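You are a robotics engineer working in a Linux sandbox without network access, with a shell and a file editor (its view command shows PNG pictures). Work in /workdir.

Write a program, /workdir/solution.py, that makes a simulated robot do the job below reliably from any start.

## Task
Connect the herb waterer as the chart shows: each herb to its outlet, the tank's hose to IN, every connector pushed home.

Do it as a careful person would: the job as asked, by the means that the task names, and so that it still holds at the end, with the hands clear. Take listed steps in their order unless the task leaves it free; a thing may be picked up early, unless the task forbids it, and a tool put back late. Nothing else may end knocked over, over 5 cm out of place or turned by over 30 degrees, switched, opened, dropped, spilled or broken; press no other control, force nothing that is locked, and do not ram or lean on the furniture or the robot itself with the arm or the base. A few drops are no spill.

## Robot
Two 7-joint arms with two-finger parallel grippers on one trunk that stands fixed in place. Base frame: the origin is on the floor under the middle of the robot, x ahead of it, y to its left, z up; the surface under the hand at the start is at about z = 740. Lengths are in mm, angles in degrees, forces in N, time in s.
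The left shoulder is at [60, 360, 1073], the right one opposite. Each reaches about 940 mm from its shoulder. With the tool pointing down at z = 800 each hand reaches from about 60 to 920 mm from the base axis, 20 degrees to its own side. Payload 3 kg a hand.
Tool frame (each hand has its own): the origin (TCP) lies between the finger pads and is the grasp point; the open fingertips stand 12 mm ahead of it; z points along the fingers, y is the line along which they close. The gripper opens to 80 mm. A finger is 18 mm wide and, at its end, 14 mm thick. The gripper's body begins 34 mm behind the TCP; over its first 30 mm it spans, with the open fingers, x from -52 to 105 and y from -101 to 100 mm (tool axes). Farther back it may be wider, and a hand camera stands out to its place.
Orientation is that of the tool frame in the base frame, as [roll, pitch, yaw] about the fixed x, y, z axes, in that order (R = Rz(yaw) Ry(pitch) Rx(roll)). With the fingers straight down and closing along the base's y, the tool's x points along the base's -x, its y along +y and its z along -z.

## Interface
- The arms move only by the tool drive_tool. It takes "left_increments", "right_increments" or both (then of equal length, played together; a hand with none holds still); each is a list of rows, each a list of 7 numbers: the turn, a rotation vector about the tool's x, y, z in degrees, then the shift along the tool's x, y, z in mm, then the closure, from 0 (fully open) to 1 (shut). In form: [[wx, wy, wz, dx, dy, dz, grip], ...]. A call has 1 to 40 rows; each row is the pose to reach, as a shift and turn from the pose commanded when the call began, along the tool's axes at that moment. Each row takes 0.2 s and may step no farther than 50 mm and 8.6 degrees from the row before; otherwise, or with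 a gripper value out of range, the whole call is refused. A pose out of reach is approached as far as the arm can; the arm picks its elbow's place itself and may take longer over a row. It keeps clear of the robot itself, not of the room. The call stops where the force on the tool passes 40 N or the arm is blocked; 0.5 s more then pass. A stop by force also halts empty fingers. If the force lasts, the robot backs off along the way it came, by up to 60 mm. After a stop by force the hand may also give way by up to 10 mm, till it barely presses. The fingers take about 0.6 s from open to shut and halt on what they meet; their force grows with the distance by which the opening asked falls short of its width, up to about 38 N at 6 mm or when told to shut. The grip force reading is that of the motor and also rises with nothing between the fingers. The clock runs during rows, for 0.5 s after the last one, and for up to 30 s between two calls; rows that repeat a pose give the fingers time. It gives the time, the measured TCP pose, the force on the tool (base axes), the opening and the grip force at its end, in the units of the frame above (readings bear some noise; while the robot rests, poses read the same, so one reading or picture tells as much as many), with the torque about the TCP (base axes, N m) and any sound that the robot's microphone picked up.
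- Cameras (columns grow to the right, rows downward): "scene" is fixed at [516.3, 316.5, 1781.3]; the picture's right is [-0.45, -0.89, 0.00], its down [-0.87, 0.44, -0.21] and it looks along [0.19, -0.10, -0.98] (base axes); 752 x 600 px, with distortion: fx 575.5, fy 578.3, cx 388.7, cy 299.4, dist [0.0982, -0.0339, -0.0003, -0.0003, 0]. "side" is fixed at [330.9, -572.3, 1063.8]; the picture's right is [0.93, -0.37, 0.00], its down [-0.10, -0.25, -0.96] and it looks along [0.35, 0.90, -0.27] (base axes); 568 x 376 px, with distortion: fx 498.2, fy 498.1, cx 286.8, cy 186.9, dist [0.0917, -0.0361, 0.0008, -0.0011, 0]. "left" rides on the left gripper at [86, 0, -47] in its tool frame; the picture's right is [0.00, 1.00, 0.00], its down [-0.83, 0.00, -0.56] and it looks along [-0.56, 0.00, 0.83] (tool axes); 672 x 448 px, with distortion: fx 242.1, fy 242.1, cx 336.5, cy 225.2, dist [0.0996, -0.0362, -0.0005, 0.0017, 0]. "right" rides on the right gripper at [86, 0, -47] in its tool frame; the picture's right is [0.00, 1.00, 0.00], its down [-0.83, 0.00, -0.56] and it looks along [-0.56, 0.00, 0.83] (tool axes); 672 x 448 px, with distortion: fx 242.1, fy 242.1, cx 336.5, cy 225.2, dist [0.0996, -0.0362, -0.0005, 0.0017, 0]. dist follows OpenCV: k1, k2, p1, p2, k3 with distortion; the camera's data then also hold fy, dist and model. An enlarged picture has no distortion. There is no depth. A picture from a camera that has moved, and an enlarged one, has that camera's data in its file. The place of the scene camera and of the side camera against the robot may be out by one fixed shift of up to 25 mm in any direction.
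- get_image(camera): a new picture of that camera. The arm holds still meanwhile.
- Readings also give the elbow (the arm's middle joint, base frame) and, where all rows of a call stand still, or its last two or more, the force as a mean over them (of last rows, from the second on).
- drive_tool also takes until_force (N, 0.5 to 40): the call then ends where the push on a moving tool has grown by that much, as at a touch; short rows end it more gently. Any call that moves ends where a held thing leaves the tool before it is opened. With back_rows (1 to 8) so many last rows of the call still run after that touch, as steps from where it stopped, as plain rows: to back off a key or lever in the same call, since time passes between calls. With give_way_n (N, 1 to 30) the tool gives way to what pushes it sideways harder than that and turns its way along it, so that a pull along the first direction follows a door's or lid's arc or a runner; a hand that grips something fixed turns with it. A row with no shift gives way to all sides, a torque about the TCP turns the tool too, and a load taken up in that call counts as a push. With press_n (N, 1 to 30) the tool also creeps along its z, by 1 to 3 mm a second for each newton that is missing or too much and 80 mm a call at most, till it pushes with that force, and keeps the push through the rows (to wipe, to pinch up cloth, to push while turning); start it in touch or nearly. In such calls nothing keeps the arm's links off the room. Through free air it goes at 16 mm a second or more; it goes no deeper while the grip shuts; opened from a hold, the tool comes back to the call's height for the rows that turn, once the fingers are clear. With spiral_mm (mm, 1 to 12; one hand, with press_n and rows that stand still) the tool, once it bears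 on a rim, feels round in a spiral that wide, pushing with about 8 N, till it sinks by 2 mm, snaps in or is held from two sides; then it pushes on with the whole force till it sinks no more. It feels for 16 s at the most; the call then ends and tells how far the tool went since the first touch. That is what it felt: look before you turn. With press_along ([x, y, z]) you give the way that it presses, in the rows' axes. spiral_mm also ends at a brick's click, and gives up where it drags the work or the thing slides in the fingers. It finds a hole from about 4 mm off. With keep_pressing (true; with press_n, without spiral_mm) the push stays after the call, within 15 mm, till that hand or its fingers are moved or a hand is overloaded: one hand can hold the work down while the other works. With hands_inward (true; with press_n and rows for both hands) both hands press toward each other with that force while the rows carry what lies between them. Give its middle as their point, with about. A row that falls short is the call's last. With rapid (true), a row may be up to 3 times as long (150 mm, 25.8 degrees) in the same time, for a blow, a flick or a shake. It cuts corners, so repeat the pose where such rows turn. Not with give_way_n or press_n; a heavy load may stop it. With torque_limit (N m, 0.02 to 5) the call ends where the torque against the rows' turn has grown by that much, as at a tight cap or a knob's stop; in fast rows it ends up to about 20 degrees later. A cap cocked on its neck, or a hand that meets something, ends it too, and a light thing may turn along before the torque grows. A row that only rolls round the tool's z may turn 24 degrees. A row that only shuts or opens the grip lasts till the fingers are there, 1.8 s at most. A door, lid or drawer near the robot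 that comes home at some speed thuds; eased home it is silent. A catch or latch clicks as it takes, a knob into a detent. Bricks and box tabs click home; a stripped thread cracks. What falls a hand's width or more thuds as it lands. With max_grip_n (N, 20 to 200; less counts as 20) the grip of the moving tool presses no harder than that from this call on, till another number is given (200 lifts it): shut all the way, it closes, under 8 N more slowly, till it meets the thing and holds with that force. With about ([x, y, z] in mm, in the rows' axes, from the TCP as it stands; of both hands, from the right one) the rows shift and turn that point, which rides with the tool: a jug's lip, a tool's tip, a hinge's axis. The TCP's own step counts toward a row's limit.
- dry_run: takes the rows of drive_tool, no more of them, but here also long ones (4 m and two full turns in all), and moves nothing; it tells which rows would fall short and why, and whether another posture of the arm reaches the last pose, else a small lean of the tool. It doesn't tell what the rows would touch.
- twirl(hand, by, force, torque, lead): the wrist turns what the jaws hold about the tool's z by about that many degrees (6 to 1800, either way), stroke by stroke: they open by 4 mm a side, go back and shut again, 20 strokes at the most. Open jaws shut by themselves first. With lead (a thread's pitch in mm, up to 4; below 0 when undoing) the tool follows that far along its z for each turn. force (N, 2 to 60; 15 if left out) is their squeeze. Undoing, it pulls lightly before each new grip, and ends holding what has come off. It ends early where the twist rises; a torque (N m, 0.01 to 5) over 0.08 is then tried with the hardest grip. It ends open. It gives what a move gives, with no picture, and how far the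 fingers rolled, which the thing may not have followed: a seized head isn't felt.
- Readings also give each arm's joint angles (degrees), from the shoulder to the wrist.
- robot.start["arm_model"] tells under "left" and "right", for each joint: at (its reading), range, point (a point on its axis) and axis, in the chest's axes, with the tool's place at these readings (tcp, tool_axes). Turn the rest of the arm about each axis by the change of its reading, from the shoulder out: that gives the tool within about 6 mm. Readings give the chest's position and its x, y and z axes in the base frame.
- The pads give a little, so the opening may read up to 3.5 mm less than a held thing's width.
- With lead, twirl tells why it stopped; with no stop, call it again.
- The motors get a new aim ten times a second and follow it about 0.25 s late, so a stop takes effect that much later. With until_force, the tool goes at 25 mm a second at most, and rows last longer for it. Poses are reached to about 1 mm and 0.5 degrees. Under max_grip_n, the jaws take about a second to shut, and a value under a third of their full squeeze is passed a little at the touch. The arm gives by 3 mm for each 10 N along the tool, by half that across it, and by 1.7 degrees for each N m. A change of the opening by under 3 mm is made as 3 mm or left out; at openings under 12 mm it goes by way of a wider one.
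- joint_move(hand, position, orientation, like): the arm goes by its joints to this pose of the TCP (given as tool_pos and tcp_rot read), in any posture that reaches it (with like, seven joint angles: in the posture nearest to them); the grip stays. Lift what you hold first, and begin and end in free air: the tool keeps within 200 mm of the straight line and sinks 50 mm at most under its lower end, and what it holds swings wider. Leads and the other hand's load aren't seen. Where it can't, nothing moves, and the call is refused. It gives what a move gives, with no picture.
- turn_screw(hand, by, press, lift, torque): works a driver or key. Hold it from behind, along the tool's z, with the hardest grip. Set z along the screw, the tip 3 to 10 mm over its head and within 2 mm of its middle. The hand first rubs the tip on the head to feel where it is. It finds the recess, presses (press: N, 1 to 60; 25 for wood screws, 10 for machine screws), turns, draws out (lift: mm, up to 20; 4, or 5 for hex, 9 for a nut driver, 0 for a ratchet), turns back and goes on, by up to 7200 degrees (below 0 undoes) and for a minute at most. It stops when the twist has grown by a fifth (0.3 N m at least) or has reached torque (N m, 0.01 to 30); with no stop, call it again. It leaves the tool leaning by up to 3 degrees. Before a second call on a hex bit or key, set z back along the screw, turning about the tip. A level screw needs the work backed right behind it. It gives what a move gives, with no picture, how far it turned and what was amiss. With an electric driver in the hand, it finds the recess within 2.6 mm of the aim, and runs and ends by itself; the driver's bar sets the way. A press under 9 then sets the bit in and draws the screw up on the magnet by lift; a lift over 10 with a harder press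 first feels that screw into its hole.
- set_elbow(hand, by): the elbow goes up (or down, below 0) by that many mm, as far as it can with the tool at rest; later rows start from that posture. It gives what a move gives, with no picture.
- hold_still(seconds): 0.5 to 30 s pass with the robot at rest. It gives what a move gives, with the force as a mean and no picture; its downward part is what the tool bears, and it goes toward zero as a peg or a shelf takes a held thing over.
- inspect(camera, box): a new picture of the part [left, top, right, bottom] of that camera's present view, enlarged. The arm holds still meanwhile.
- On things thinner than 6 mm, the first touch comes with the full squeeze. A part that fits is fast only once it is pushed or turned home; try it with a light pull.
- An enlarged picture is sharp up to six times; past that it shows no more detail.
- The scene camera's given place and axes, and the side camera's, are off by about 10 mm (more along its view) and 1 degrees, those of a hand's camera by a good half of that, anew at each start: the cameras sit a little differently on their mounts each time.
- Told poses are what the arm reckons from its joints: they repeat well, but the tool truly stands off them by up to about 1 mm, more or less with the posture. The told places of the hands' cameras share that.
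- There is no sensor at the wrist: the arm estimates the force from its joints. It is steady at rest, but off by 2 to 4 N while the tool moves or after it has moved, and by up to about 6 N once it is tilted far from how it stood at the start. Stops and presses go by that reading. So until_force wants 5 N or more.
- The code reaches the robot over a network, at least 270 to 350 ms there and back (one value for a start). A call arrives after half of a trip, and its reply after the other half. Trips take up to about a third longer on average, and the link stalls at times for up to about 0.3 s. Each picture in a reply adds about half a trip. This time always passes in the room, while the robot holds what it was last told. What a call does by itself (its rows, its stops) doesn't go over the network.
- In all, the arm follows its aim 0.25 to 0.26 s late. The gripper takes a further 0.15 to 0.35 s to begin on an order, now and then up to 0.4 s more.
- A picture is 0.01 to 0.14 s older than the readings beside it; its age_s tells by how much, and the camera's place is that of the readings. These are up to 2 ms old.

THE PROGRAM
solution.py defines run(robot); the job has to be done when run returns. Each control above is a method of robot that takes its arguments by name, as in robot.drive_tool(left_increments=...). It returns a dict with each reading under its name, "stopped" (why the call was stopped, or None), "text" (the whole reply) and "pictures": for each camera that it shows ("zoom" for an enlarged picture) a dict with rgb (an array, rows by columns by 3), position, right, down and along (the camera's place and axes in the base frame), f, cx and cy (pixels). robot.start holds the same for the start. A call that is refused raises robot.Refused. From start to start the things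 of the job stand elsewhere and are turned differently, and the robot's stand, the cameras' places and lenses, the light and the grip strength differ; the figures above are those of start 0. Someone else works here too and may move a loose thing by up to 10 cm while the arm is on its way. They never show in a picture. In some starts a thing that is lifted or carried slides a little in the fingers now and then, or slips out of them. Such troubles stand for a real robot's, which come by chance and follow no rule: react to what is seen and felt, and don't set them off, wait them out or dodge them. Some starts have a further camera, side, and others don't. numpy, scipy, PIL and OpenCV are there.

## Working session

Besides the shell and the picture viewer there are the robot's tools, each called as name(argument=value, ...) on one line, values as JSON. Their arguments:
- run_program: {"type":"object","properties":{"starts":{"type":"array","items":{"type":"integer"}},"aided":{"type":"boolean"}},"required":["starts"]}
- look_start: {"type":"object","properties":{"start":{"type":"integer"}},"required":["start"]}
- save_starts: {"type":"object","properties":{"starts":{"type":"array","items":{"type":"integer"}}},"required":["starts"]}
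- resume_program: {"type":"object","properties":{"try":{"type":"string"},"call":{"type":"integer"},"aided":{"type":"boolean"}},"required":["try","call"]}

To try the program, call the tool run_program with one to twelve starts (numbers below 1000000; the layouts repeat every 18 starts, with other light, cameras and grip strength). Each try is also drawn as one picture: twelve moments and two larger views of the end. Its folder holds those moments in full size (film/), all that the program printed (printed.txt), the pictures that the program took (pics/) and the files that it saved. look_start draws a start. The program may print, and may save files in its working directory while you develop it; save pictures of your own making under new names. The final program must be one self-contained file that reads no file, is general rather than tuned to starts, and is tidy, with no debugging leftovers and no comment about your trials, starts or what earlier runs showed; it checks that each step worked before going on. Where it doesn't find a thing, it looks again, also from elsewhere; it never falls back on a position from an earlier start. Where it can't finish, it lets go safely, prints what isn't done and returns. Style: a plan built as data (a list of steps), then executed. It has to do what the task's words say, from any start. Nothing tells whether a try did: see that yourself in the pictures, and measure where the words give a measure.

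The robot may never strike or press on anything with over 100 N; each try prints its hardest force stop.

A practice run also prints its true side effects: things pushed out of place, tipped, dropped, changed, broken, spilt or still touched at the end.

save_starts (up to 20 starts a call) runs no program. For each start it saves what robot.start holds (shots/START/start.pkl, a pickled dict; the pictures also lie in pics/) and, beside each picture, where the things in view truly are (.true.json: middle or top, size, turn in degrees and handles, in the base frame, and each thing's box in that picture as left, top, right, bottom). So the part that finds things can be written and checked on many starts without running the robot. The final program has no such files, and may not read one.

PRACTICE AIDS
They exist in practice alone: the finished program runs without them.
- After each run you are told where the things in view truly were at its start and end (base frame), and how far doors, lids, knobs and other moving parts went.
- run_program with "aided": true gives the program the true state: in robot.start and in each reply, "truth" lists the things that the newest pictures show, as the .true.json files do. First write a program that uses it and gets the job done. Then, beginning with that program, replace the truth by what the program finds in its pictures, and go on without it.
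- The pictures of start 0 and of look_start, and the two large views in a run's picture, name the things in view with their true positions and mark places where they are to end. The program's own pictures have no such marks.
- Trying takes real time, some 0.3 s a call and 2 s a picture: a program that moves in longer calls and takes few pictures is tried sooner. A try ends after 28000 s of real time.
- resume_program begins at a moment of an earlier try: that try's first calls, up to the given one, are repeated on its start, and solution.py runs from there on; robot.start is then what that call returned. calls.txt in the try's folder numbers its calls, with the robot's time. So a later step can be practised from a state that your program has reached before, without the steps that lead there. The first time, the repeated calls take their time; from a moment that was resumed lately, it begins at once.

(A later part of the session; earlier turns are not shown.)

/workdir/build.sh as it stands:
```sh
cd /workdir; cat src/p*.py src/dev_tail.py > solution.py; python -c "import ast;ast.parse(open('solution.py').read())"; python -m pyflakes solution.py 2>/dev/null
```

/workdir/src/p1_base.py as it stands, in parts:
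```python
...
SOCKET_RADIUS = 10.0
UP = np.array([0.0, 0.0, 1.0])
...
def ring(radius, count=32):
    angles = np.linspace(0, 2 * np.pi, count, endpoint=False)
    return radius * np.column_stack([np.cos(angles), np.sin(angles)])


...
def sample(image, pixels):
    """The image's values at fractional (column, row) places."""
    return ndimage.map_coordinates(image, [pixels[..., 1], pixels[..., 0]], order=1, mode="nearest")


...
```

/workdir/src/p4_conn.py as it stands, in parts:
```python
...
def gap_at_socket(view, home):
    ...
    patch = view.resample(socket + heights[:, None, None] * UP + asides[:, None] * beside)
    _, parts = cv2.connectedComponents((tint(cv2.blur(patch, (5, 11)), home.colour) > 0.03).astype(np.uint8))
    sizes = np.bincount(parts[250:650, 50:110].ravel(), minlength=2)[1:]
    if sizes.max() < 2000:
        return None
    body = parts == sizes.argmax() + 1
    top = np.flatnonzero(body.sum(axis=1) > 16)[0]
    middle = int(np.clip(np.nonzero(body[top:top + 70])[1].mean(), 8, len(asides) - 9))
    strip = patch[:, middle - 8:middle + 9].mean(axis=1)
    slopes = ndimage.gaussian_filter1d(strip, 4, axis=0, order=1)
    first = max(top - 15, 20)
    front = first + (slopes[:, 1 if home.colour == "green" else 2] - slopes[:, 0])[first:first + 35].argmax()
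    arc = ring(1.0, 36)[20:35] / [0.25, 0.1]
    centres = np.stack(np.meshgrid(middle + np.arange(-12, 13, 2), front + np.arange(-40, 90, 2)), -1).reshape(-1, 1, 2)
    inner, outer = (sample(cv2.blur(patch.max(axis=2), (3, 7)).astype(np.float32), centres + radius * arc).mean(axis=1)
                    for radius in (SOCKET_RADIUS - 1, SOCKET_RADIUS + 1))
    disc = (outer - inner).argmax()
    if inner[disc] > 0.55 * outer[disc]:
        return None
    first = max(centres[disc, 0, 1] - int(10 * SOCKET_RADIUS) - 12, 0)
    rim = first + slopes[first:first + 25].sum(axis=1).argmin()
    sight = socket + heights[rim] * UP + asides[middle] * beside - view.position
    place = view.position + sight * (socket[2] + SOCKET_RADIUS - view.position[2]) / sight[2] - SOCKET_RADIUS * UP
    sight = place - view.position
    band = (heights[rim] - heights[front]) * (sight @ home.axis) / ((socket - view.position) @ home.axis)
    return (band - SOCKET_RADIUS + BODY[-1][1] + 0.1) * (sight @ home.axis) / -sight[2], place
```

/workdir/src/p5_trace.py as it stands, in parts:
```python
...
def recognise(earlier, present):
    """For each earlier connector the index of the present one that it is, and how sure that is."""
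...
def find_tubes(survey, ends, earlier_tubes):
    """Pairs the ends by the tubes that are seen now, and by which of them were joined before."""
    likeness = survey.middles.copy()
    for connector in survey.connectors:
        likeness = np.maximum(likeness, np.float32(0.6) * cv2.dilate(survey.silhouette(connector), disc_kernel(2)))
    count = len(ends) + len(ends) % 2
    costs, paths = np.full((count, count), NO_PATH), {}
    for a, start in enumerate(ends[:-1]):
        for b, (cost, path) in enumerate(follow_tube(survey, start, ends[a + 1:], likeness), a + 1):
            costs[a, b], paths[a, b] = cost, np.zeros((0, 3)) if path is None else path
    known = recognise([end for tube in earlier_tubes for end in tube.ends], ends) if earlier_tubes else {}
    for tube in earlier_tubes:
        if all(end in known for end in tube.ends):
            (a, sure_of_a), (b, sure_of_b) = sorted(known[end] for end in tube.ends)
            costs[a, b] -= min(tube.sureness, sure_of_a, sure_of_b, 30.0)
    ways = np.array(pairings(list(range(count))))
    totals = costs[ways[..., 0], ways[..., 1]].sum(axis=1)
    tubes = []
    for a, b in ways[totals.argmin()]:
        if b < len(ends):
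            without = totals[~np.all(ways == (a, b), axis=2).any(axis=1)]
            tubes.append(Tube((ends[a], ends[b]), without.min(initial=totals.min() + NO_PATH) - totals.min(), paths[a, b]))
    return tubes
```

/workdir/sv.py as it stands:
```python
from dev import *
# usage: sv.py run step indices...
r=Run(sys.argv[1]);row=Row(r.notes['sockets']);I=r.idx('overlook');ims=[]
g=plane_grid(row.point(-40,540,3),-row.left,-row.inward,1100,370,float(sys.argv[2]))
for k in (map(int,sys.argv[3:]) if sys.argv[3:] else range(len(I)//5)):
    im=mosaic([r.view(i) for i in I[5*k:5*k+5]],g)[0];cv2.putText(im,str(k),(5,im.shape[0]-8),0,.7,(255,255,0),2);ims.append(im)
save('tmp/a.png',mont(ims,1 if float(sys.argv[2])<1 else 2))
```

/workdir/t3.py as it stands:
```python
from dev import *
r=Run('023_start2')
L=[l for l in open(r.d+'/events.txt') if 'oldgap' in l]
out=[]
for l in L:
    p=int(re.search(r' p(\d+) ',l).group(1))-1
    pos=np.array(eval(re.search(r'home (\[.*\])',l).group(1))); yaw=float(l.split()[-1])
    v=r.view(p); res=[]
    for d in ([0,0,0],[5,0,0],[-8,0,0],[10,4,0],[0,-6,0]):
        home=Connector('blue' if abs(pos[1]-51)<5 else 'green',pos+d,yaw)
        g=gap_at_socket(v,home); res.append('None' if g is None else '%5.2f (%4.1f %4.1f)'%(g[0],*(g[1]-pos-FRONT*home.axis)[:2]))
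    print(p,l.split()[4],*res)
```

```bash
cd /workdir && python - <<'EOF'
p='src/p4_conn.py'; s=open(p).read()
a=s.index("    strip = patch[:, middle - 8:middle + 9]"); b=s.index("    sight = socket + heights[rim] * UP")
s=s[:a]+"""    arc = ring(1.0, 36)[20:35] / [0.25, 0.1]
    centres = np.stack(np.meshgrid(middle + np.arange(-12, 13, 2), top + np.arange(-40, 110, 2)), -1).reshape(-1, 1, 2)
    inner, outer = (sample(cv2.blur(patch.max(axis=2), (3, 7)).astype(np.float32), centres + radius * arc).mean(axis=1)
                    for radius in (SOCKET_RADIUS - 1, SOCKET_RADIUS + 1))
    disc = (outer - inner).argmax()
    if inner[disc] > 0.55 * outer[disc]:
        return None
    slopes = ndimage.gaussian_filter1d(patch[:, middle - 8:middle + 9].mean(axis=1), 4, axis=0, order=1)
    first = max(centres[disc, 0, 1] - int(10 * SOCKET_RADIUS) - 12, 0)
    rim = first + slopes[first:first + 25].sum(axis=1).argmin()
    first = max(rim + 15, top - 15)
    front = first + (slopes[:, 1 if home.colour == "green" else 2] - slopes[:, 0])[first:first + 100].argmax()
"""+s[b:]
open(p,'w').write(s)
p='src/p5_trace.py'; s=open(p).read()
s=s.replace("""    known = recognise(""","""    costs = 12.0 * np.log1p((costs - costs.min()) / 8.0)
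    known = recognise(""")
s=s.replace("min(tube.sureness, sure_of_a, sure_of_b, 30.0)","min(tube.sureness, 1.5 * sure_of_a, 1.5 * sure_of_b, 40.0)")
open(p,'w').write(s)
EOF
python t3.py | cut -c1-110
```

```text
54 0.35  0.36 ( 0.3 -0.3)  0.23 ( 0.2 -0.2)  0.33 ( 0.3 -0.1)  0.34 ( 0.2 -0.2)  0.24 ( 0.2 -0.3)
65 -0.25 -0.27 (-0.7 -0.5) -0.27 (-0.6 -0.7) -0.32 (-0.7 -0.6) -0.28 (-0.7 -0.6) -0.27 (-0.6 -0.5)
76 -0.50 -0.47 ( 1.4 -0.0) -0.47 ( 1.3  0.0) -0.54 ( 1.3  0.2) -0.47 ( 1.3  0.1) -0.47 ( 1.3 -0.0)
87 -0.12 -0.11 ( 0.7 -0.5) -0.24 ( 0.6 -0.4) -0.28 ( 0.6 -0.4) -0.12 ( 0.7 -0.3) -0.23 ( 0.7 -0.5)
105 -0.00 -0.02 (-0.7 -0.2) -0.03 (-0.6 -0.1)  0.08 (-0.6 -0.1) -0.04 (-0.7 -0.3) -0.14 (-0.7 -0.2)
116 -0.00  0.01 ( 0.5 -0.0)  0.01 ( 0.5 -0.2)  0.09 ( 0.6 -0.1)  0.01 ( 0.6 -0.2)  0.13 ( 0.6 -0.0)
127 -0.25 -0.25 ( 0.3 -0.5) -0.25 ( 0.3 -0.6) -0.43 ( 0.2 -0.4) -0.37 ( 0.2 -0.8) -0.25 ( 0.3 -0.5)
138 -0.13 -0.14 (-0.4 -0.2) -0.15 (-0.5 -0.3) -0.18 (-0.5 -0.2) -0.15 (-0.4 -0.2) -0.13 (-0.4 -0.3)
156 -0.25 -0.25 (-0.0 -0.0) -0.25 (-0.0  0.1) -0.30 (-0.1  0.1) -0.26 (-0.1  0.2) -0.25 (-0.0 -0.0)
167 -0.13 -0.26 (-0.4 -0.2) -0.14 (-0.3 -0.2) -0.17 (-0.3 -0.3) -0.15 (-0.3 -0.4) -0.26 (-0.4 -0.2)
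183 -0.37 -0.35 ( 1.0 -0.3) -0.35 ( 1.0 -0.2) -0.41 ( 0.9 -0.1) -0.47 ( 0.9 -0.4) -0.35 ( 1.0 -0.3)
184 -0.37 -0.34 ( 1.4 -0.0) -0.34 ( 1.3  0.1) -0.40 ( 1.3  0.1) -0.34 ( 1.3 -0.1) -0.34 ( 1.4 -0.0)
185 0.50  0.42 ( 1.3 -0.8)  0.40 ( 1.2 -0.9)  0.41 ( 1.3 -0.7)  0.50 ( 1.4 -0.8)  0.42 ( 1.2 -0.8)
186 -0.00  0.04 ( 1.5 -0.3) -0.10 ( 1.4 -0.4) -0.13 ( 1.4 -0.4) -0.10 ( 1.4 -0.3)  0.04 ( 1.5 -0.3)
187 -0.13 -0.11 ( 0.6 -1.0) -0.12 ( 0.6 -0.9) -0.15 ( 0.6 -0.9) -0.13 ( 0.6 -0.9) -0.11 ( 0.6 -0.8)
188 -0.00 -0.13 (-0.1 -0.7) -0.01 (-0.1 -0.7) -0.03 (-0.1 -0.6) -0.03 (-0.0 -0.9) -0.13 (-0.1 -0.8)
189 -0.25 -0.39 (-0.7 -0.7) -0.27 (-0.6 -0.7) -0.44 (-0.6 -0.8) -0.39 (-0.7 -0.7) -0.39 (-0.6 -0.7)
190 0.25  0.23 (-0.5 -0.7)  0.21 (-0.6 -0.9)  0.21 (-0.6 -0.8)  0.31 (-0.5 -0.9)  0.24 (-0.5 -0.7)
191 -0.25 -0.28 (-1.2 -0.7) -0.16 (-1.1 -0.7) -0.32 (-1.2 -0.6) -0.17 (-1.2 -0.6) -0.28 (-1.2 -0.7)
192 0.13  0.18 (-2.3 -0.7)  0.16 (-2.3 -0.9)  0.16 (-2.3 -0.8)  0.14 (-2.3 -0.9)  0.06 (-2.4 -0.7)
193 -0.25 -0.28 (-1.1 -0.2) -0.28 (-1.2 -0.2) -0.20 (-1.1 -0.4) -0.29 (-1.1 -0.3) -0.28 (-1.1 -0.2)
194 -0.25 -0.29 (-1.7 -0.5) -0.17 (-1.7 -0.4) -0.20 (-1.7 -0.3) -0.18 (-1.7 -0.6) -0.16 (-1.6 -0.5)
```

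```bash
cd /workdir && sh build.sh; python names.py | tail -5
```

```text
unused top ['time']
unused methods []
unknown attrs []
unused attrs []
longest line 256
```

run_program(starts=[114,116,119], aided=true)

```text
start 114: the program ran to its end; ended at 1339 s after 754 calls; force stops 45, the hardest at 71 N; side effects: hw pump on the floor; hw tube a on the floor; hw tube b on the floor; hw tube a on the floor; hw tube b on the floor; picture: runs/024_start114/film.png
truly, at the start (base frame, mm): black tube middle [425.0, 253.0, 743.0]; green connector middle [427.0, 550.0, 748.0], turned 168.0 degrees; green connector middle [423.0, -44.0, 748.0], turned 175.0 degrees; black tube middle [507.0, 299.0, 744.0]; green connector middle [503.0, 595.0, 748.0], turned 138.0 degrees; green connector middle [475.0, 10.0, 748.0], turned -112.0 degrees; black tube middle [491.0, 202.0, 743.0]; green connector middle [463.0, 495.0, 748.0], turned 164.0 degrees; green connector middle [526.0, -90.0, 748.0], turned 170.0 degrees; black tube middle [555.0, 298.0, 743.0]; green connector middle [568.0, 594.0, 748.0], turned 156.0 degrees; green connector middle [543.0, 1.0, 748.0], turned 170.0 degrees; black tube middle [602.0, 189.0, 743.0]; green connector middle [628.0, 485.0, 748.0], turned 163.0 degrees; green connector middle [576.0, -106.0, 748.0], turned 171.0 degrees; blue hose middle [619.0, -35.0, 745.0]
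truly, at the end (base frame, mm): black tube middle [795.0, -303.0, 10.0]; green connector middle [960.0, -530.0, 8.0], turned 21.0 degrees; green connector middle [576.0, -234.0, 39.0], turned 5.0 degrees; black tube middle [388.0, 574.0, 4.0]; green connector middle [175.0, 427.0, 8.0], turned 7.0 degrees; green connector middle [420.0, 829.0, 8.0], turned 109.0 degrees; black tube middle [390.0, 110.0, 718.0]; green connector middle [573.0, 238.0, 749.0], turned 89.0 degrees; green connector middle [413.0, -125.0, 750.0], turned 26.0 degrees; black tube middle [520.0, 300.0, 744.0]; green connector middle [570.0, 593.0, 748.0], turned 171.0 degrees; green connector middle [465.0, 9.0, 748.0], turned 167.0 degrees; black tube middle [552.0, 331.0, 744.0]; green connector middle [669.0, 596.0, 748.0], turned 155.0 degrees; green connector middle [514.0, 46.0, 748.0], turned 11.0 degrees; blue hose middle [366.0, -101.0, 581.0]
ot 2 to outlet 5 (from the left): the left hand was stopped: stopped in row 3 (left hand): the force on the tool passed its limit at 40 N (the readings are from after the stop); the commanded pose is now the measured one
pot 2 to outlet 5 (from the left): the left hand was stopped: stopped in row 3 (left hand): the force on the tool passed its limit at 40 N (the readings are from after the stop); the commanded pose is now the measured one
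pot 2 to outlet 5 (from the left): the left hand was stopped: stopped in row 3 (left hand): the force on the tool passed its limit at 59 N (the readings are from after the stop); the commanded pose is now the measured one
pot 5 to outlet 2 (from the left): the left hand was stopped: stopped in row 4 (left hand): the force on the tool passed its limit at 54 N (the readings are from after the stop); the commanded pose is now the measured one
pot 5 to outlet 2 (from the left): the socket is not in sight
pot 5 to outlet 2 (from the left): the right hand was stopped: stopped in row 3 (right hand): the force on the tool passed its limit at 40 N (the readings are from after the stop); the commanded pose is now the measured one
pot 5 to outlet 2 (from the left): the right hand was stopped: stopped in row 3 (right hand): the force on the tool passed its limit at 40 N (the readings are from after the stop); the commanded pose is now the measured one
pot 1 to outlet 3 (from the left): the right hand was stopped: stopped in row 3 (right hand): the force on the tool passed its limit at 40 N (the readings are from after the stop); the commanded pose is now the measured one
pot 1 to outlet 3 (from the left): the right hand was stopped: stopped in row 3 (right hand): the force on the tool passed its limit at 40 N (the readings are from after the stop); the commanded pose is now the measured one
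pot 1 to outlet 3 (from the left): the right hand was stopped: stopped in row 3 (right hand): the force on the tool passed its limit at 40 N (the readings are from after the stop); the commanded pose is now the measured one
pot 1 to outlet 3 (from the left): the right hand was stopped: stopped in row 3 (right hand): the force on the tool passed its limit at 40 N (the readings are from after the stop); the commanded pose is now the measured one
Not done: the tank's hose to IN; pot 3 to outlet 1 (from the left); pot 4 to outlet 4 (from the left); pot 2 to outlet 5 (from the left); pot 5 to outlet 2 (from the left); pot 1 to outlet 3 (from the left)

start 116: the program ran to its end; ended at 1030 s after 583 calls; force stops 2, the hardest at 40 N; side effects: none; picture: runs/024_start116/film.png
truly, at the start (base frame, mm): black tube middle [554.0, 168.0, 743.0]; green connector middle [531.0, 464.0, 748.0], turned 171.0 degrees; green connector middle [578.0, -127.0, 748.0], turned 180.0 degrees; black tube middle [617.0, 350.0, 743.0]; green connector middle [642.0, 645.0, 748.0], turned 160.0 degrees; green connector middle [589.0, 54.0, 748.0], turned 167.0 degrees; black tube middle [624.0, 204.0, 744.0]; green connector middle [604.0, 499.0, 748.0], turned -78.0 degrees; green connector middle [628.0, -93.0, 748.0], turned 172.0 degrees; black tube middle [648.0, 266.0, 743.0]; green connector middle [651.0, 563.0, 748.0], turned 166.0 degrees; green connector middle [645.0, -31.0, 748.0], turned 175.0 degrees; black tube middle [700.0, 204.0, 743.0]; green connector middle [707.0, 501.0, 748.0], turned 168.0 degrees; green connector middle [693.0, -93.0, 748.0], turned 174.0 degrees; blue hose middle [716.0, -49.0, 745.0]
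truly, at the end (base frame, mm): black tube middle [651.0, 279.0, 753.0]; green connector middle [768.0, 400.0, 780.0], turned 39.0 degrees; green connector middle [768.0, 300.0, 780.0], turned -152.0 degrees; black tube middle [655.0, 171.0, 759.0]; green connector middle [768.0, 186.0, 780.0], turned 111.0 degrees; green connector middle [768.0, 15.0, 780.0], turned 131.0 degrees; black tube middle [637.0, 90.0, 756.0]; green connector middle [768.0, 262.0, 780.0], turned 30.0 degrees; green connector middle [768.0, -85.0, 780.0], turned 175.0 degrees; black tube middle [639.0, 316.0, 760.0]; green connector middle [768.0, 500.0, 780.0], turned -89.0 degrees; green connector middle [768.0, 148.0, 780.0], turned -90.0 degrees; black tube middle [648.0, 404.0, 759.0]; green connector middle [768.0, 600.0, 780.0], turned -85.0 degrees; green connector middle [768.0, 224.0, 780.0], turned 176.0 degrees; blue hose middle [692.0, -62.0, 752.0]
All connectors are home.

start 119: the program ran to its end; ended at 1973 s after 1070 calls; force stops 26, the hardest at 53 N; side effects: hw short tipped; hw short was pushed out of place; picture: runs/024_start119/film.png
truly, at the start (base frame, mm): black tube middle [564.0, 51.0, 743.0]; green connector middle [547.0, 347.0, 748.0], turned 166.0 degrees; green connector middle [582.0, -245.0, 748.0], turned 179.0 degrees; black tube middle [572.0, 176.0, 744.0]; green connector middle [573.0, 473.0, 748.0], turned 163.0 degrees; green connector middle [562.0, -120.0, 748.0], turned -96.0 degrees; black tube middle [608.0, -26.0, 744.0]; green connector middle [639.0, 269.0, 748.0], turned -66.0 degrees; green connector middle [588.0, -322.0, 748.0], turned 172.0 degrees; black tube middle [620.0, 160.0, 743.0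]; green connector middle [612.0, 451.0, 748.0], turned 144.0 degrees; green connector middle [642.0, -129.0, 748.0], turned 159.0 degrees; black tube middle [695.0, 71.0, 743.0]; green connector middle [703.0, 367.0, 748.0], turned 166.0 degrees; green connector middle [686.0, -226.0, 748.0], turned 174.0 degrees; blue hose middle [699.0, -182.0, 745.0]
truly, at the end (base frame, mm): black tube middle [660.0, -196.0, 799.0]; green connector middle [580.0, -15.0, 748.0], turned -2.0 degrees; green connector middle [766.0, -181.0, 854.0], turned -18.0 degrees; black tube middle [550.0, -9.0, 756.0]; green connector middle [678.0, 152.0, 780.0], turned 57.0 degrees; green connector middle [645.0, 15.0, 779.0], turned -157.0 degrees; black tube middle [500.0, 48.0, 735.0]; green connector middle [652.0, 249.0, 780.0], turned 45.0 degrees; green connector middle [533.0, -215.0, 748.0], turned -148.0 degrees; black tube middle [523.0, -132.0, 733.0]; green connector middle [722.0, -69.0, 779.0], turned 27.0 degrees; green connector middle [504.0, -335.0, 751.0], turned 129.0 degrees; black tube middle [512.0, -109.0, 648.0]; green connector middle [455.0, -116.0, 382.0], turned -16.0 degrees; green connector middle [696.0, -41.0, 780.0], turned -162.0 degrees; blue hose middle [660.0, -227.0, 745.0]
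and): the force on the tool passed its limit at 40 N (the readings are from after the stop); the commanded pose is now the measured one
pot 2 to outlet 5 (from the left): the right hand was stopped: stopped in row 4 (right hand): the force on the tool passed its limit at 47 N (the readings are from after the stop); the commanded pose is now the measured one
pot 2 to outlet 5 (from the left): the right hand was stopped: stopped in row 4 (right hand): the force on the tool passed its limit at 40 N (the readings are from after the stop); the commanded pose is now the measured one
pot 5 to outlet 2 (from the left): the right hand was stopped: stopped in row 21 (right hand): the force on the tool passed its limit at 40 N (the readings are from after the stop); the commanded pose is now the measured one
pot 5 to outlet 2 (from the left): there is no room to take the connector
pot 5 to outlet 2 (from the left): the left hand was stopped: stopped in row 4 (left hand): the force on the tool passed its limit at 44 N (the readings are from after the stop); the commanded pose is now the measured one
pot 5 to outlet 2 (from the left): there is no room to take the connector
pot 1 to outlet 3 (from the left): the fingers came down on something
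pot 1 to outlet 3 (from the left): there is no room to take the connector
pot 1 to outlet 3 (from the left): there is no room to take the connector
pot 1 to outlet 3 (from the left): there is no room to take the connector
pot 2 to outlet 5 (from the left): the left hand was stopped: stopped in row 3 (left hand): the force on the tool passed its limit at 40 N (the readings are from after the stop); the commanded pose is now the measured one
pot 3 to outlet 1 (from the left): the left hand was stopped: stopped in row 3 (left hand): the force on the tool passed its limit at 40 N (the readings are from after the stop); the commanded pose is now the measured one
pot 3 to outlet 1 (from the left): the connector has not stayed in its socket
pot 1 to outlet 3 (from the left): the connector has not stayed in its socket
pot 4 to outlet 4 (from the left): the connector has not stayed in its socket
the tank's hose to IN: the connector has not stayed in its socket
pot 4 to outlet 4 (from the left): the connector has not stayed in its socket
Not done: the tank's hose to IN; pot 3 to outlet 1 (from the left); pot 4 to outlet 4 (from the left); pot 2 to outlet 5 (from the left); pot 5 to outlet 2 (from the left); pot 1 to outlet 3 (from the left)
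```

```bash
cd /workdir; cut -c1-190 runs/024_start114/events.txt | head -40; cat tj.py
```

```text
[55 p29 t80] push back [3, 4, 5, 6, 7, 8] [8.5 8.6 8.8 8.8 9.  9.3] left [ 32.7 -53.   44.2] [ 1.6 33.1 -0.3] F[-0.3  1.7 -0.4] o0.0
[56 p29 t86] push 29.00 [] [-0.7 -0.7  2.6] 0.10 [-0.8  2.5  0.8] [-0.3  0.  -0.2]
[64 p34 t92] moved [3, 4, 5, 6, 7, 8] [ 9.6  9.9 10.2 10.6 10.9 11.3 -0.  -0.  -0.  -0.   0.   0. ]
[64 p34 t92] MOVE the tank's hose t 8 [ 36.2 -47.    7.5] 87 [44, 33, 30, 30, 50] 11 276.00
[64 p34 t92] rake [ 28.6 -78.7  15.8] left
[76 p39 t117] MOVE the tank's hose t 8 [123.2 -44.7   7.6] 98 [90, 90, 77, 77, 90] 11 276.00
[82 p41 t134] close [125.2 -46.4   9.4] 97.33 1.10 0.79
[86 p41 t141] gripped right [124.1 -53.   21.7] [97.1 27.7  0.2] F[-1.9  0.7  0.2] o13.9
[92 p44 t150] held [ 0.1  0.6 -1.1] -0.05 -3.46 -0.20 0.76 box [-1.9 -0.3  0.2] -0.16
[96 p44 t165] push 30.00 ['heard: snap'] [10.5  2.6 -0.3] -0.36 [-2.4  0.8 -2.9] [ 0.5 -0.2  0.1]
[100 p45 t171] gap -0.27 [4.6 1.5 0. ]
[107 p50 t178] moved [3, 4, 5, 6, 7, 8] [5.8 5.8 5.8 5.8 5.8 5.8 2.5 2.5 2.5 2.5 2.5 2.5]
[110 p50 t187] push back [0, 1, 2] [0.7 3.6 6.5] left [ 27.9 252.3  45.5] [ 2.  32.7  0. ] F[ 0.2 -0.1  1. ] o0.0
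[111 p50 t192] push 29.00 [] [ 2.8 -0.5  1.8] -0.60 [-1.5  0.8  0. ] [-0.2  0.1 -0.1]
[119 p55 t199] moved [0, 1, 2] [ 7.2  8.9 10.7  0.8  0.8  0.8]
[122 p55 t207] push back [9, 10] [2.3 4.1] left [  26.3 -225.9   44.4] [ 0.8 33.  -0.2] F[-0.6  1.1 -0.6] o0.0
[123 p55 t213] push 29.00 [] [-1.8 -2.  -2. ] -0.80 [-4.6  2.9  1.2] [-0.1  0.  -0.1]
[131 p60 t219] MOVE pot 3 to outlet 1 2 [244.4 313.6   7.6] 89 [90, 90, 90, 90, 90] 10 278.00
[131 p60 t219] relay None left 15.70 3.00 0.00 False [ 258.9 -275.9   15.7] [ 215.  -160.     7.5] 269.05
[136 p62 t233] close [ 260.  -279.2    8.5] 269.63 -1.14 0.93
[140 p62 t240] gripped left [ 259.1 -276.    16.1] [-90.5  20.2   0.3] F[ 0.8  0.2 -0.1] o14.3
[151 p67 t255] MOVE pot 3 to outlet 1 3 [ 209.9 -167.8    7.6] 288 [88, 81, 77, 77, 84] 10 278.00
[156 p69 t270] close [ 211.5 -168.2    9. ] 288.90 -0.61 0.92
[159 p69 t276] gripped left [ 213.1 -161.1   20.7] [-71.1  28.1   0.2] F[0.7 1.  0.5] o13.9
[165 p72 t285] held [-0.   0.2 -0.7] 0.15 -1.24 0.09 0.83 box [-1.3 -0.1  0.1] -0.11
[168 p72 t298] push 30.00 ['heard: snap'] [ 5.9  1.4 -0.1] -0.64 [-1.7  0.7 -0.6] [-0.   0.1  0. ]
[172 p73 t305] gap 0.67 [6.1 1.3 0. ]
[175 p73 t312] regrip left [19.4 62.6 45.4] [ 1.4 31.  -0.3] F[-0.1  1.4  1. ] o14.1
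[177 p73 t318] push 32.00 [] [ 0.1  0.  -0.3] -0.40 [-4.7  0.6  0.7] [-0.3 -0.  -0.2]
[181 p74 t324] gap -0.36 [-0.  0.  0.]
[187 p79 t327] moved [3, 4, 5, 6, 7, 8] [7.5 6.2 4.8 3.5 2.2 0.5 2.  2.  2.  1.9 1.9 1.9]
[190 p79 t336] push back [0, 1, 2] [13.6 10.3  7. ] left [ 34.1 252.1  44.3] [-0.3 33.   0.1] F[0.2 2.1 0.2] o0.0
[191 p79 t340] push 29.00 [] [-3.9  0.5  1.3] -0.10 [-0.4  0.8  0.4] [-0.1 -0.  -0.2]
[199 p84 t347] moved [0, 1, 2] [10.7  8.1  5.5  0.4  0.4  0.4]
[199 p84 t347] haul left [275.8  48.7   3.  265.4  52.3  14.4 118.3  67.1  50. ] -167.76
[205 p84 t368] gripped left [265.   52.4  14.8] [-167.4   12.2    0. ] F[0.1 0.3 0.3] o3.9
[206 p84 t372] hauled left [118.   66.3  50.4] [-167.4   12.2    0. ] F[-1.3  0.3 -0.9] o3.7
[217 p89 t387] MOVE pot 3 to outlet 1 2 [140.1 -12.    7.5] 160 [0, 31, 39, 30, 32, 0] 12 280.00
[217 p89 t387] relay None left 15.70 9.00 0.00 True [148.9  38.   14.4] [115.   40.    7.5] 340
[220 p89 t402] PRINT pot 3 to outlet 1 (from the left): the left hand does not reach [533. 280. 849.]
import sys,re
# tj.py run first last : short trace
run=sys.argv[1]; R=[tuple(map(int,a.split('-'))) for a in sys.argv[2:]]
for l in open(f'runs/{run}/trace.txt'):
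    m=re.match(r'(\d+) t(\S+) (\S+) (left|right) (\[.*?\]) (\[.*?\]) F(\[.*?\]) o(\S+) J(\[.*?\]) E(\[.*?\]) (.*)',l)
    if not m: continue
    n=int(m[1])
    if any(a<=n<=b for a,b in R):
        f=lambda s:' '.join(f'{x:4.0f}' for x in eval(s))
        names=[x for x in m[3].split('<') if x not in('play','glide')]
        rest=m[11]; t=''
        if not rest.startswith('None'): t='STOP '+rest[:45]
        if 'out of reach' in rest: t+=' OOR '+re.search(r'\(row.*?degrees',rest)[0][:80] if re.search(r'\(row.*?degrees',rest) else ' OOR'
        if 'heard' in rest: t+=' '+rest[rest.index('heard'):][:20]
        print(n,m[2],'<'.join(names[:2])[:18].ljust(18),m[4][0],f(m[5]),'|',f(m[6]),'|',f(m[7]),'| o',m[8],'| J',f(m[9]),t)
```

View /workdir/runs/024_start114/film.png

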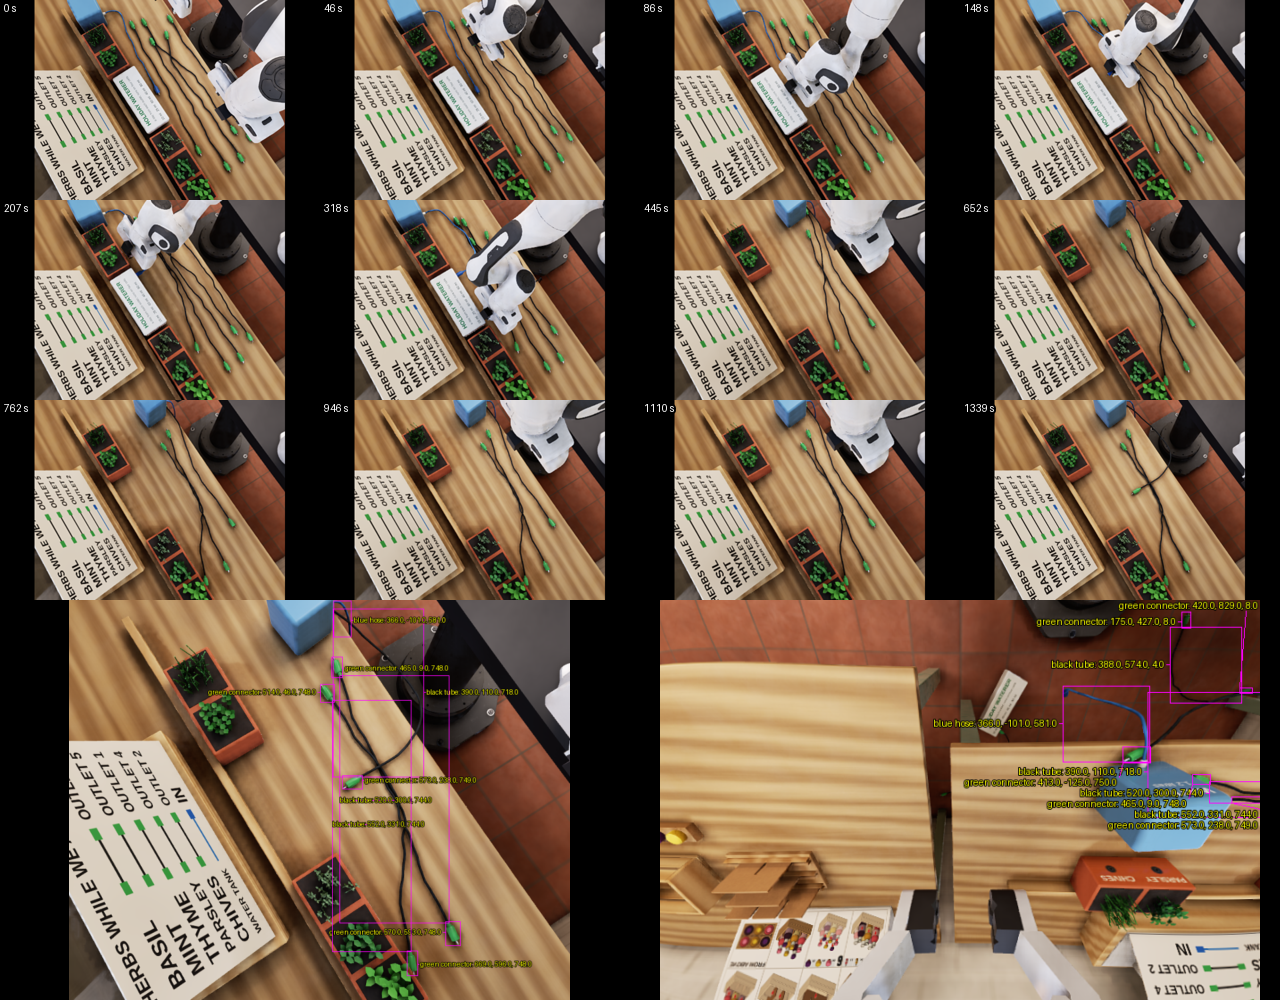

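```bash
cd /workdir && cp -r runs/024_start11{4,6,9} keep/; python tj.py 024_start114 199-236; sed -n 41,48p runs/024_start114/events.txt | cut -c1-200; python sv.py 024_start114 1.3 0 1 2 5 6 7 9 10 11 12
```

```text
200 358.9 swing<fly          l  417  295  910 |  180   12   12 |    1   -1    0 | o 0.0 | J   11  -10   -2  155    6   46 -163 
201 360.5 move<fly           l  417  295  849 |  180   12   12 |   -1    0   -0 | o 15.0 | J   11    1   -2  156    8   35 -165 
202 362.8 move<settle        l  417  295  773 |  180   12   12 |   -0   -0    0 | o 15.0 | J   10   16    0  154   12   22 -169 
203 364.2 settle<take        l  416  295  772 | -180   12   12 |    0   -0   -0 | o 15.0 | J   11   16   -0  154   12   22 -168 
204 366.1 take<haul_in       l  417  295  755 |  180   12   13 |   -0    0    0 | o 15.0 | J    9   19    1  152   13   20 -170 
205 367.8 set_opening<take   l  417  295  755 |  180   12   13 |    0    0    0 | o 3.9 | J    9   19    1  152   13   20 -170 
206 372.4 haul_in<advance    l  564  309  790 |  180   12   13 |   -1    0   -1 | o 3.7 | J    8   27   -3  126    8   38 -169 
207 373.9 let_go<haul_in     l  564  309  790 |  180   12   13 |   -1    0   -1 | o 3.7 | J    8   27   -3  126    8   38 -169 
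208 375.7 let_go<haul_in     l  566  309  779 |  180   10   12 |   -1    1   -1 | o 3.7 | J    8   28   -2  128    8   34 -169 STOP stopped in row 3 (left hand): the force on th
209 377.6 set_opening<let_go l  566  309  779 |  180   10   13 |   -1    1   -1 | o 21.8 | J    8   28   -2  128    8   34 -169 
210 380.0 let_go<haul_in     l  566  309  860 |  180   10   13 |    0    1   -2 | o 21.8 | J    7   17   -2  129    6   43 -167 
211 381.6 rise<fly           l  567  309  909 |  180   10   12 |   -0   -1   -4 | o 21.8 | J    7   11   -2  128    5   50 -166 
212 386.8 swing<fly          l  507  233 1166 |  180   -8  180 |   -0    0  -15 | o 21.8 | J   16  -12   -1  117    2   83   15 
218 398.3 swing<fly          l  533  280  910 | -180   12 -147 |    0    0   -0 | o 21.8 | J   10    2   -0  146  -21   24   61 
219 400.5 move<fly           l  532  278  860 |  179   12 -148 |   -8    1   26 | o 15.5 | J    7   10    1  145  -28   18   67 
220 401.7 move<fly           l  532  278  859 |  179   12 -148 |   -1    0    2 | o 15.0 | J    8   10    1  145  -28   19   67 STOP stopped in row 2 (left hand): the force on th
221 403.3 set_opening<let_go l  533  279  859 |  179   12 -148 |    0    1   -0 | o 21.8 | J    8   10    1  145  -28   18   68 
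222 404.8 let_go<attempt     l  533  278  859 |  179   12 -148 |    0    1   -0 | o 21.8 | J    8   10    1  145  -28   18   68 
223 406.4 rise<fly           l  533  279  909 |  179   12 -148 |   -0    1   -1 | o 21.9 | J    7    2    3  146  -21   25   61 
224 408.8 swing<fly          l  507  232 1170 | -180   -8  180 |    0    1   -1 | o 21.8 | J   17  -12   -2  116    2   84   15 
230 418.2 swing<fly          l  419   21  909 |  180   20   70 |    2    0   -0 | o 21.8 | J   14    5   26  142   33   31  -98  heard: thud, thud st
231 419.8 move<fly           l  419   20  856 |  180   20   70 |    1   -0    0 | o 21.8 | J   15   14   27  141   34   23 -101 
233 421.9 move<take          l  418   20  800 | -180   20   70 |    1   -0   -0 | o 21.8 | J   15   24   27  140   34   15 -104 
235 424.3 move<settle        l  418   21  781 | -180   20   70 |    1    0    0 | o 21.8 | J   14   27   27  139   34   12 -105 
236 425.8 settle<take        l  418   21  781 | -180   20   70 |    1    0    0 | o 21.8 | J   14   27   27  139   34   12 -105 
[229 p94 t409] MOVE pot 3 to outlet 1 2 [227.7 225.5   7.6] 92 [13, 13, 28] 5 280.00
[229 p94 t409] relay None left 20.50 3.00 0.00 False [ 262.9 -222.2   20.5] [ 215.  -230.     7.5] 250
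[234 p96 t422] close [ 265.1 -224.7   10.1] 250.17 -1.52 0.94
[238 p96 t430] gripped left [ 264.4 -221.8   22.3] [-109.4   20.     0. ] F[0.4 0.8 0.8] o13.8
[249 p101 t444] haul right [ 291.3 -314.6    3.   254.5 -259.6   14.4  150.  -116.4   50. ] 76.51
[253 p101 t459] PRINT pot 3 to outlet 1 (from the left): the right hand was stopped: stopped in row 4 (right hand): the force on the tool passed its limit at 51 N (the readings are from after the stop
[263 p106 t469] haul left [ 289.7 -311.9    3.   251.2 -253.    14.4  150.  -111.8   50. ] -106.74
[269 p106 t488] gripped left [ 251.1 -252.7   14.3] [-106.9   12.2   -0.1] F[0.5 0.4 0.2] o4.1
```

View /workdir/tmp/a.png

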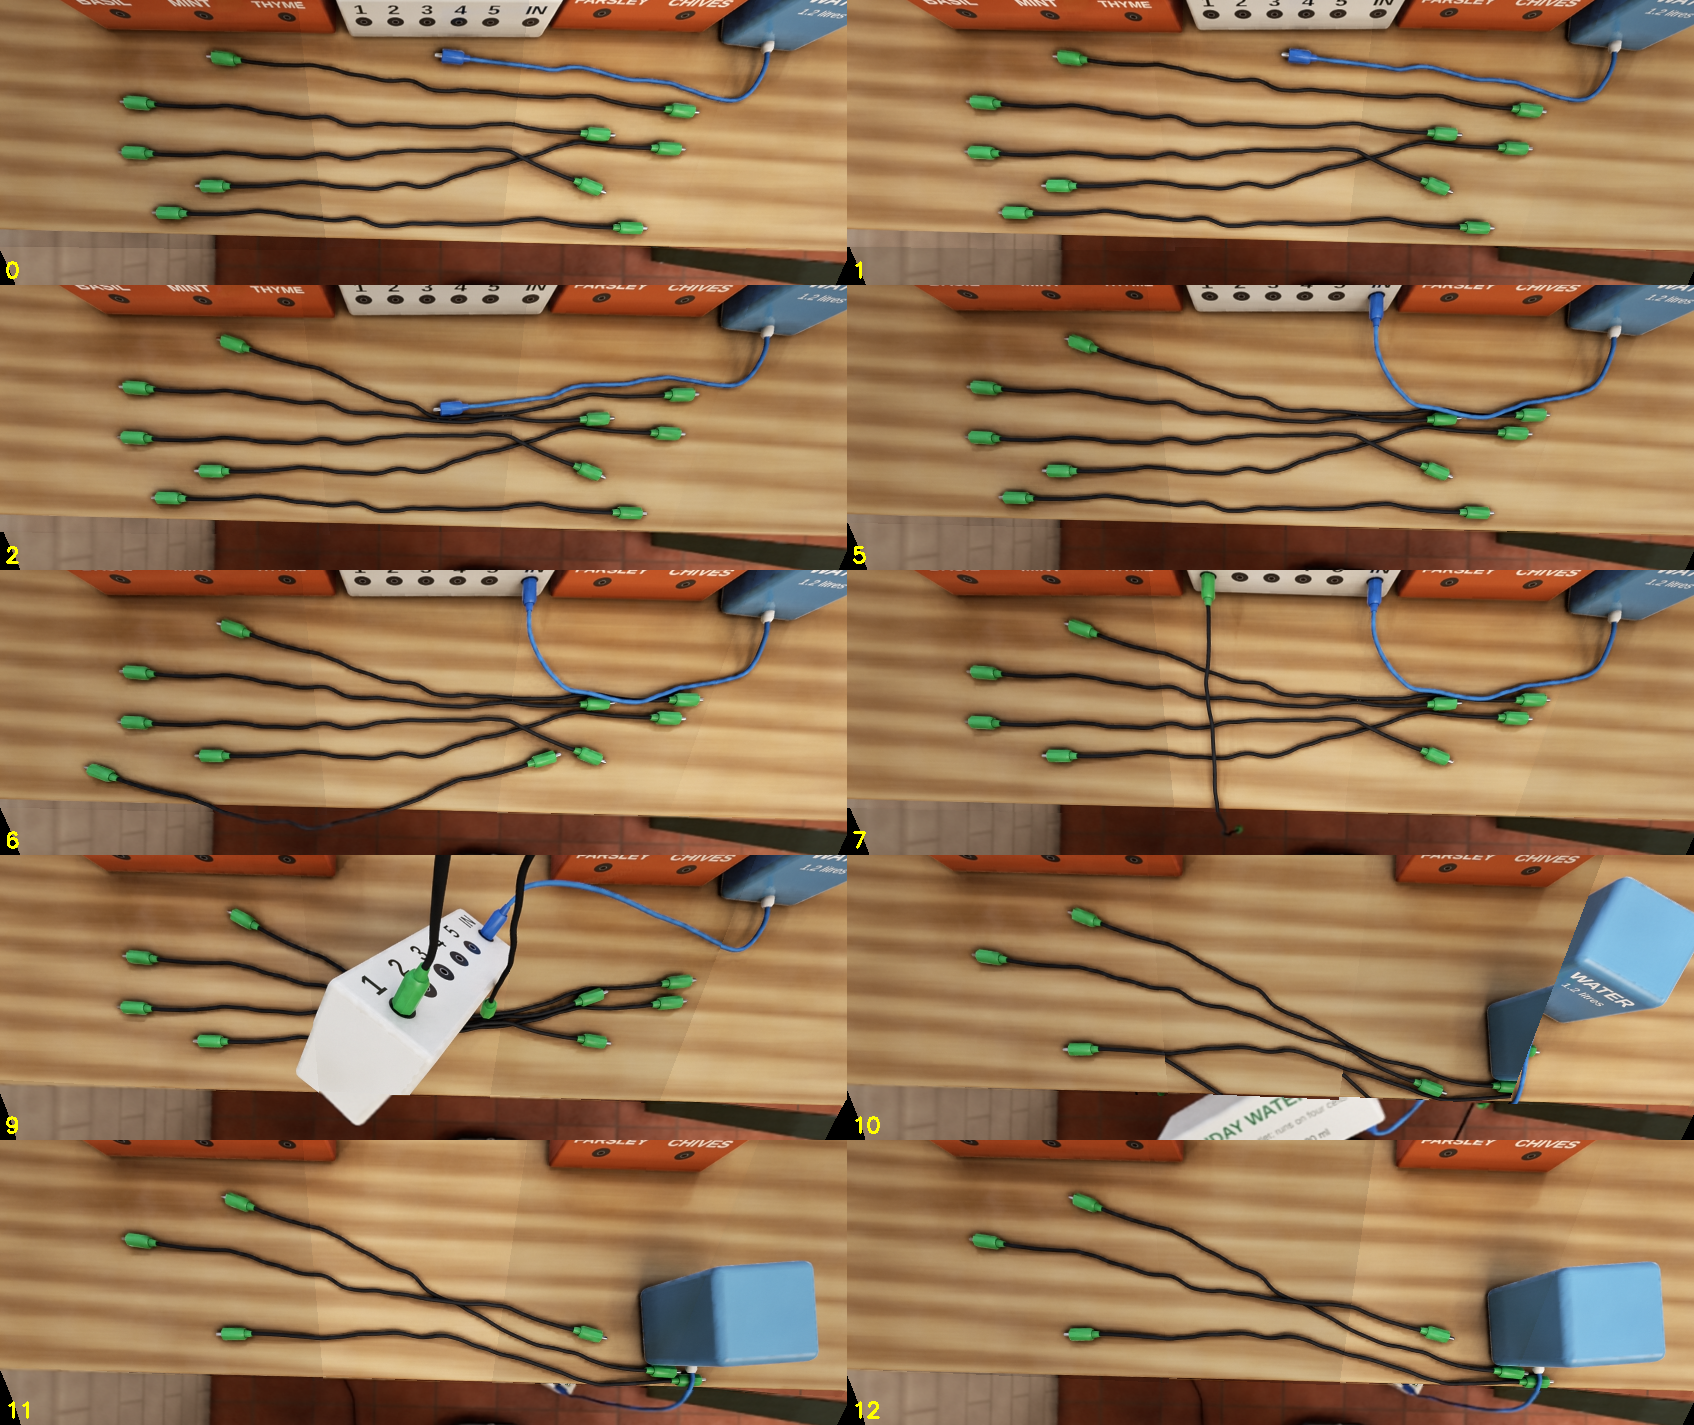

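```bash
cd /workdir && cut -c1-200 runs/024_start119/events.txt | grep -v "close\|gripped\| held" | head -60
```

```text
[54 p29 t79] push back [0, 1, 2] [32.8 23.9 15. ] left [ 47.8 253.3  45.1] [ 0.1 32.9  0.2] F[ 1.  -2.1  1.2] o0.0
[55 p29 t84] push 29.00 [] [-13.1  -0.    2.3] -0.30 [ 0.2 -1.4  2. ] [-0.1  0.1  0. ]
[63 p34 t90] moved [0, 1, 2] [13.  11.3  9.5  0.1  0.  -0.1]
[66 p34 t99] push back [0, 1, 2] [19.7 12.6  5.5] left [ 36.5 252.3  44.5] [ 0.  32.9  0. ] F[ 0.  -1.7  1.5] o0.0
[67 p34 t103] push 29.00 [] [-9.1  0.3  0.3] -0.40 [-0.3 -1.6  2. ] [-0.   0.   0.1]
[75 p39 t109] moved [0, 1, 2] [4.9 4.1 3.2 1.1 1.  1. ]
[78 p39 t118] push back [0, 1, 2] [13.3  7.3  1.4] left [ 30.8 252.9  43.7] [ 0.2 33.  -0.2] F[-0.8 -1.8  2.1] o0.0
[79 p39 t123] push 29.00 [] [-7.2 -0.   0.7] -0.40 [ 0.2 -1.7  1.5] [0.  0.  0.2]
[87 p44 t129] MOVE the tank's hose t 8 [  18.1 -436.1    7.5] 300 [27, 27, 49, 51, 48] 11 280.00
[87 p44 t129] rake [  48.8 -433.    15.8] right
[90 p44 t144] PRINT the tank's hose to IN: the right hand was stopped: stopped in row 3 (right hand): the force on the tool passed its limit at 52 N (the readings are from after the stop); the command
[101 p49 t162] MOVE the tank's hose t 8 [ 52.2 -43.9   7.5] 83 [82, 82, 90, 90, 90] 11 279.00
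[101 p49 t162] rake [ 37.2 -47.9  19.5] left
[114 p54 t192] MOVE the tank's hose t 8 [136.3 -45.3   7.6] 98 [90, 90, 90, 90, 90] 11 280.00
[133 p59 t239] push 30.00 ['heard: snap'] [6.3 0.2 0.6] -0.46 [2.1 2.3 0.9] [ 0.1 -0.1  0.1]
[137 p60 t245] gap 0.51 [ 1.5 -0.1  0. ]
[143 p65 t248] MOVE pot 3 to outlet 1 2 [204.4 383.2   7.5] 90 [44, 67, 69, 23] 9 279.00
[162 p70 t295] push 30.00 ['heard: snap'] [ 3.1  0.6 -0.2] -0.32 [-3.7  0.2  1. ] [-0.1 -0.2  0.1]
[166 p71 t300] gap 0.76 [-0.1 -0.5  0. ]
[169 p71 t307] regrip left [ 24.1 153.7  46.6] [ 3.1 31.   0. ] F[-0.8 -0.8  1.6] o14.2
[171 p71 t313] push 32.00 [] [ 1.1 -0.3 -0.5] -0.50 [-5.3 -1.   3.7] [-0.   0.   0.2]
[175 p72 t319] gap -0.11 [ 0.1 -0.5  0. ]
[181 p77 t322] MOVE pot 3 to outlet 1 3 [ 211.3 -303.6    7.6] 261 [49, 59, 68, 36] 8 280.00
[181 p77 t322] relay 3 right 20.50 4.00 180.00 False [ 210.7 -299.6   20.3] [ 215.  -260.     7.5] 260.90
[201 p84 t360] MOVE pot 3 to outlet 1 3 [ 210.7 -262.     7.6] 262 [69, 68, 69, 47] 8 279.00
[221 p89 t409] push 30.00 [] [ 8.5 -0.  -1.4] -0.69 [-7.   0.7  2.9] [-0.1  0.   0.1]
[225 p90 t415] gap 5.37 [ 1.  -0.2  0. ]
[228 p90 t422] regrip left [27.6 62.2 47.5] [ 0.4 31.1  0. ] F[-0.7 -1.6  2. ] o14.2
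[230 p90 t428] push 32.00 [] [-3.3 -0.4 -1.3] -0.80 [-4.5  0.6  3.2] [ 0.  -0.   0.2]
[234 p91 t434] gap 5.01 [1.5 0.  0. ]
[237 p91 t441] regrip left [27.  62.2 47.8] [ 0.3 29.   0.3] F[-0.5 -0.1  1.4] o14.2
[239 p91 t448] push 35.00 ['heard: snap'] [ 0.5 -0.7 -0.7] -0.70 [-5.9  0.4  3.1] [-0.2  0.   0.2]
[243 p92 t454] gap 1.39 [ 1.6 -1.   0. ]
[246 p92 t460] regrip left [23.2 62.2 46.8] [-0.  33.  -0.2] F[-0.3 -1.2  1.5] o14.2
[248 p92 t467] push 35.00 [] [ 1.2 -0.2  0.1] -0.10 [-5.7  0.9  4.3] [-0.  -0.2  0.1]
[252 p93 t473] gap -0.08 [ 1.5 -0.2  0. ]
[258 p98 t476] MOVE pot 4 to outlet 4 9 [ 199.9 -311.8    7.5] 284 [25, 58, 52] 7 280.00
[278 p103 t522] push 30.00 [] [-2.2  1.  -1.2] -1.05 [-4.7  0.9  1.4] [-0.1 -0.1  0.1]
[282 p104 t528] gap 5.27 [0.5 0.5 0. ]
[285 p104 t534] regrip right [  28.2 -223.1   45.9] [-0.4 31.  -0.3] F[-1.2  0.1 -0.4] o14.2
[287 p104 t541] push 32.00 ['heard: snap'] [-0.1 -0.1 -1.1] -0.70 [0.1 0.1 1.1] [-0.3  0.1  0.2]
[291 p105 t547] gap 1.32 [ 1. -0.  0.]
[294 p105 t554] regrip right [  24.3 -224.2   47.6] [-0.  28.9 -0.1] F[-0.9 -1.1  0.4] o14.2
[296 p105 t561] push 35.00 [] [1.6 0.  0.1] -0.90 [-2.8 -2.5  2.1] [-0.2 -0.2  0.2]
[300 p106 t567] gap 1.09 [ 1.  -0.3  0. ]
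[303 p106 t574] regrip right [  23.4 -223.5   46.1] [-0.1 33.1  0.1] F[-0.6 -0.1  1.3] o14.2
[305 p106 t581] push 35.00 [] [ 1.2 -0.2  0.4] -0.30 [-3.3 -3.9  3.6] [ 0.2 -0.1  0.1]
[309 p107 t587] gap -0.10 [ 0.8 -0.   0. ]
[315 p112 t591] MOVE pot 4 to outlet 4 6 [166.4 365.1   7.5] 79 [59, 66, 59] 5 279.00
[335 p117 t636] push 30.00 ['heard: snap'] [-1.6  0.1  0.3] -0.73 [-4.  -1.3  1.4] [-0.   0.1  0.1]
[339 p118 t642] gap 0.64 [-0.6 -1.   0. ]
[342 p118 t649] regrip left [ 21.1 -51.7  46.6] [-0.2 31.1 -0.3] F[-0.4 -0.2  1.1] o14.2
[344 p118 t655] push 32.00 [] [ 1.1 -0.1 -0.3] -0.40 [-1.9  0.1  3.2] [-0.1  0.1  0.1]
[348 p119 t661] gap -0.12 [-0.4 -0.3  0. ]
[354 p124 t664] MOVE pot 2 to outlet 5 1 [143.3 176.7   7.5] 73 [90, 90] 4 280.00
[373 p129 t707] push 30.00 [] [15.8  4.1 -2.1] -1.10 [-0.4 -1.6  1.6] [-0.2 -0.1  0.1]
[377 p130 t712] gap 6.26 [8.2 3.6 0. ]
[380 p130 t719] regrip left [ 27.1 256.5  46.8] [ 3.5 31.   0. ] F[-1.  -1.3  1.1] o14.2
[382 p130 t726] push 32.00 ['heard: snap'] [-0.9 -0.2 -0.8] -0.50 [-3.7 -2.   2.4] [-0.  -0.   0.1]
[386 p131 t732] gap 1.43 [ 0.  -0.7  0. ]
```

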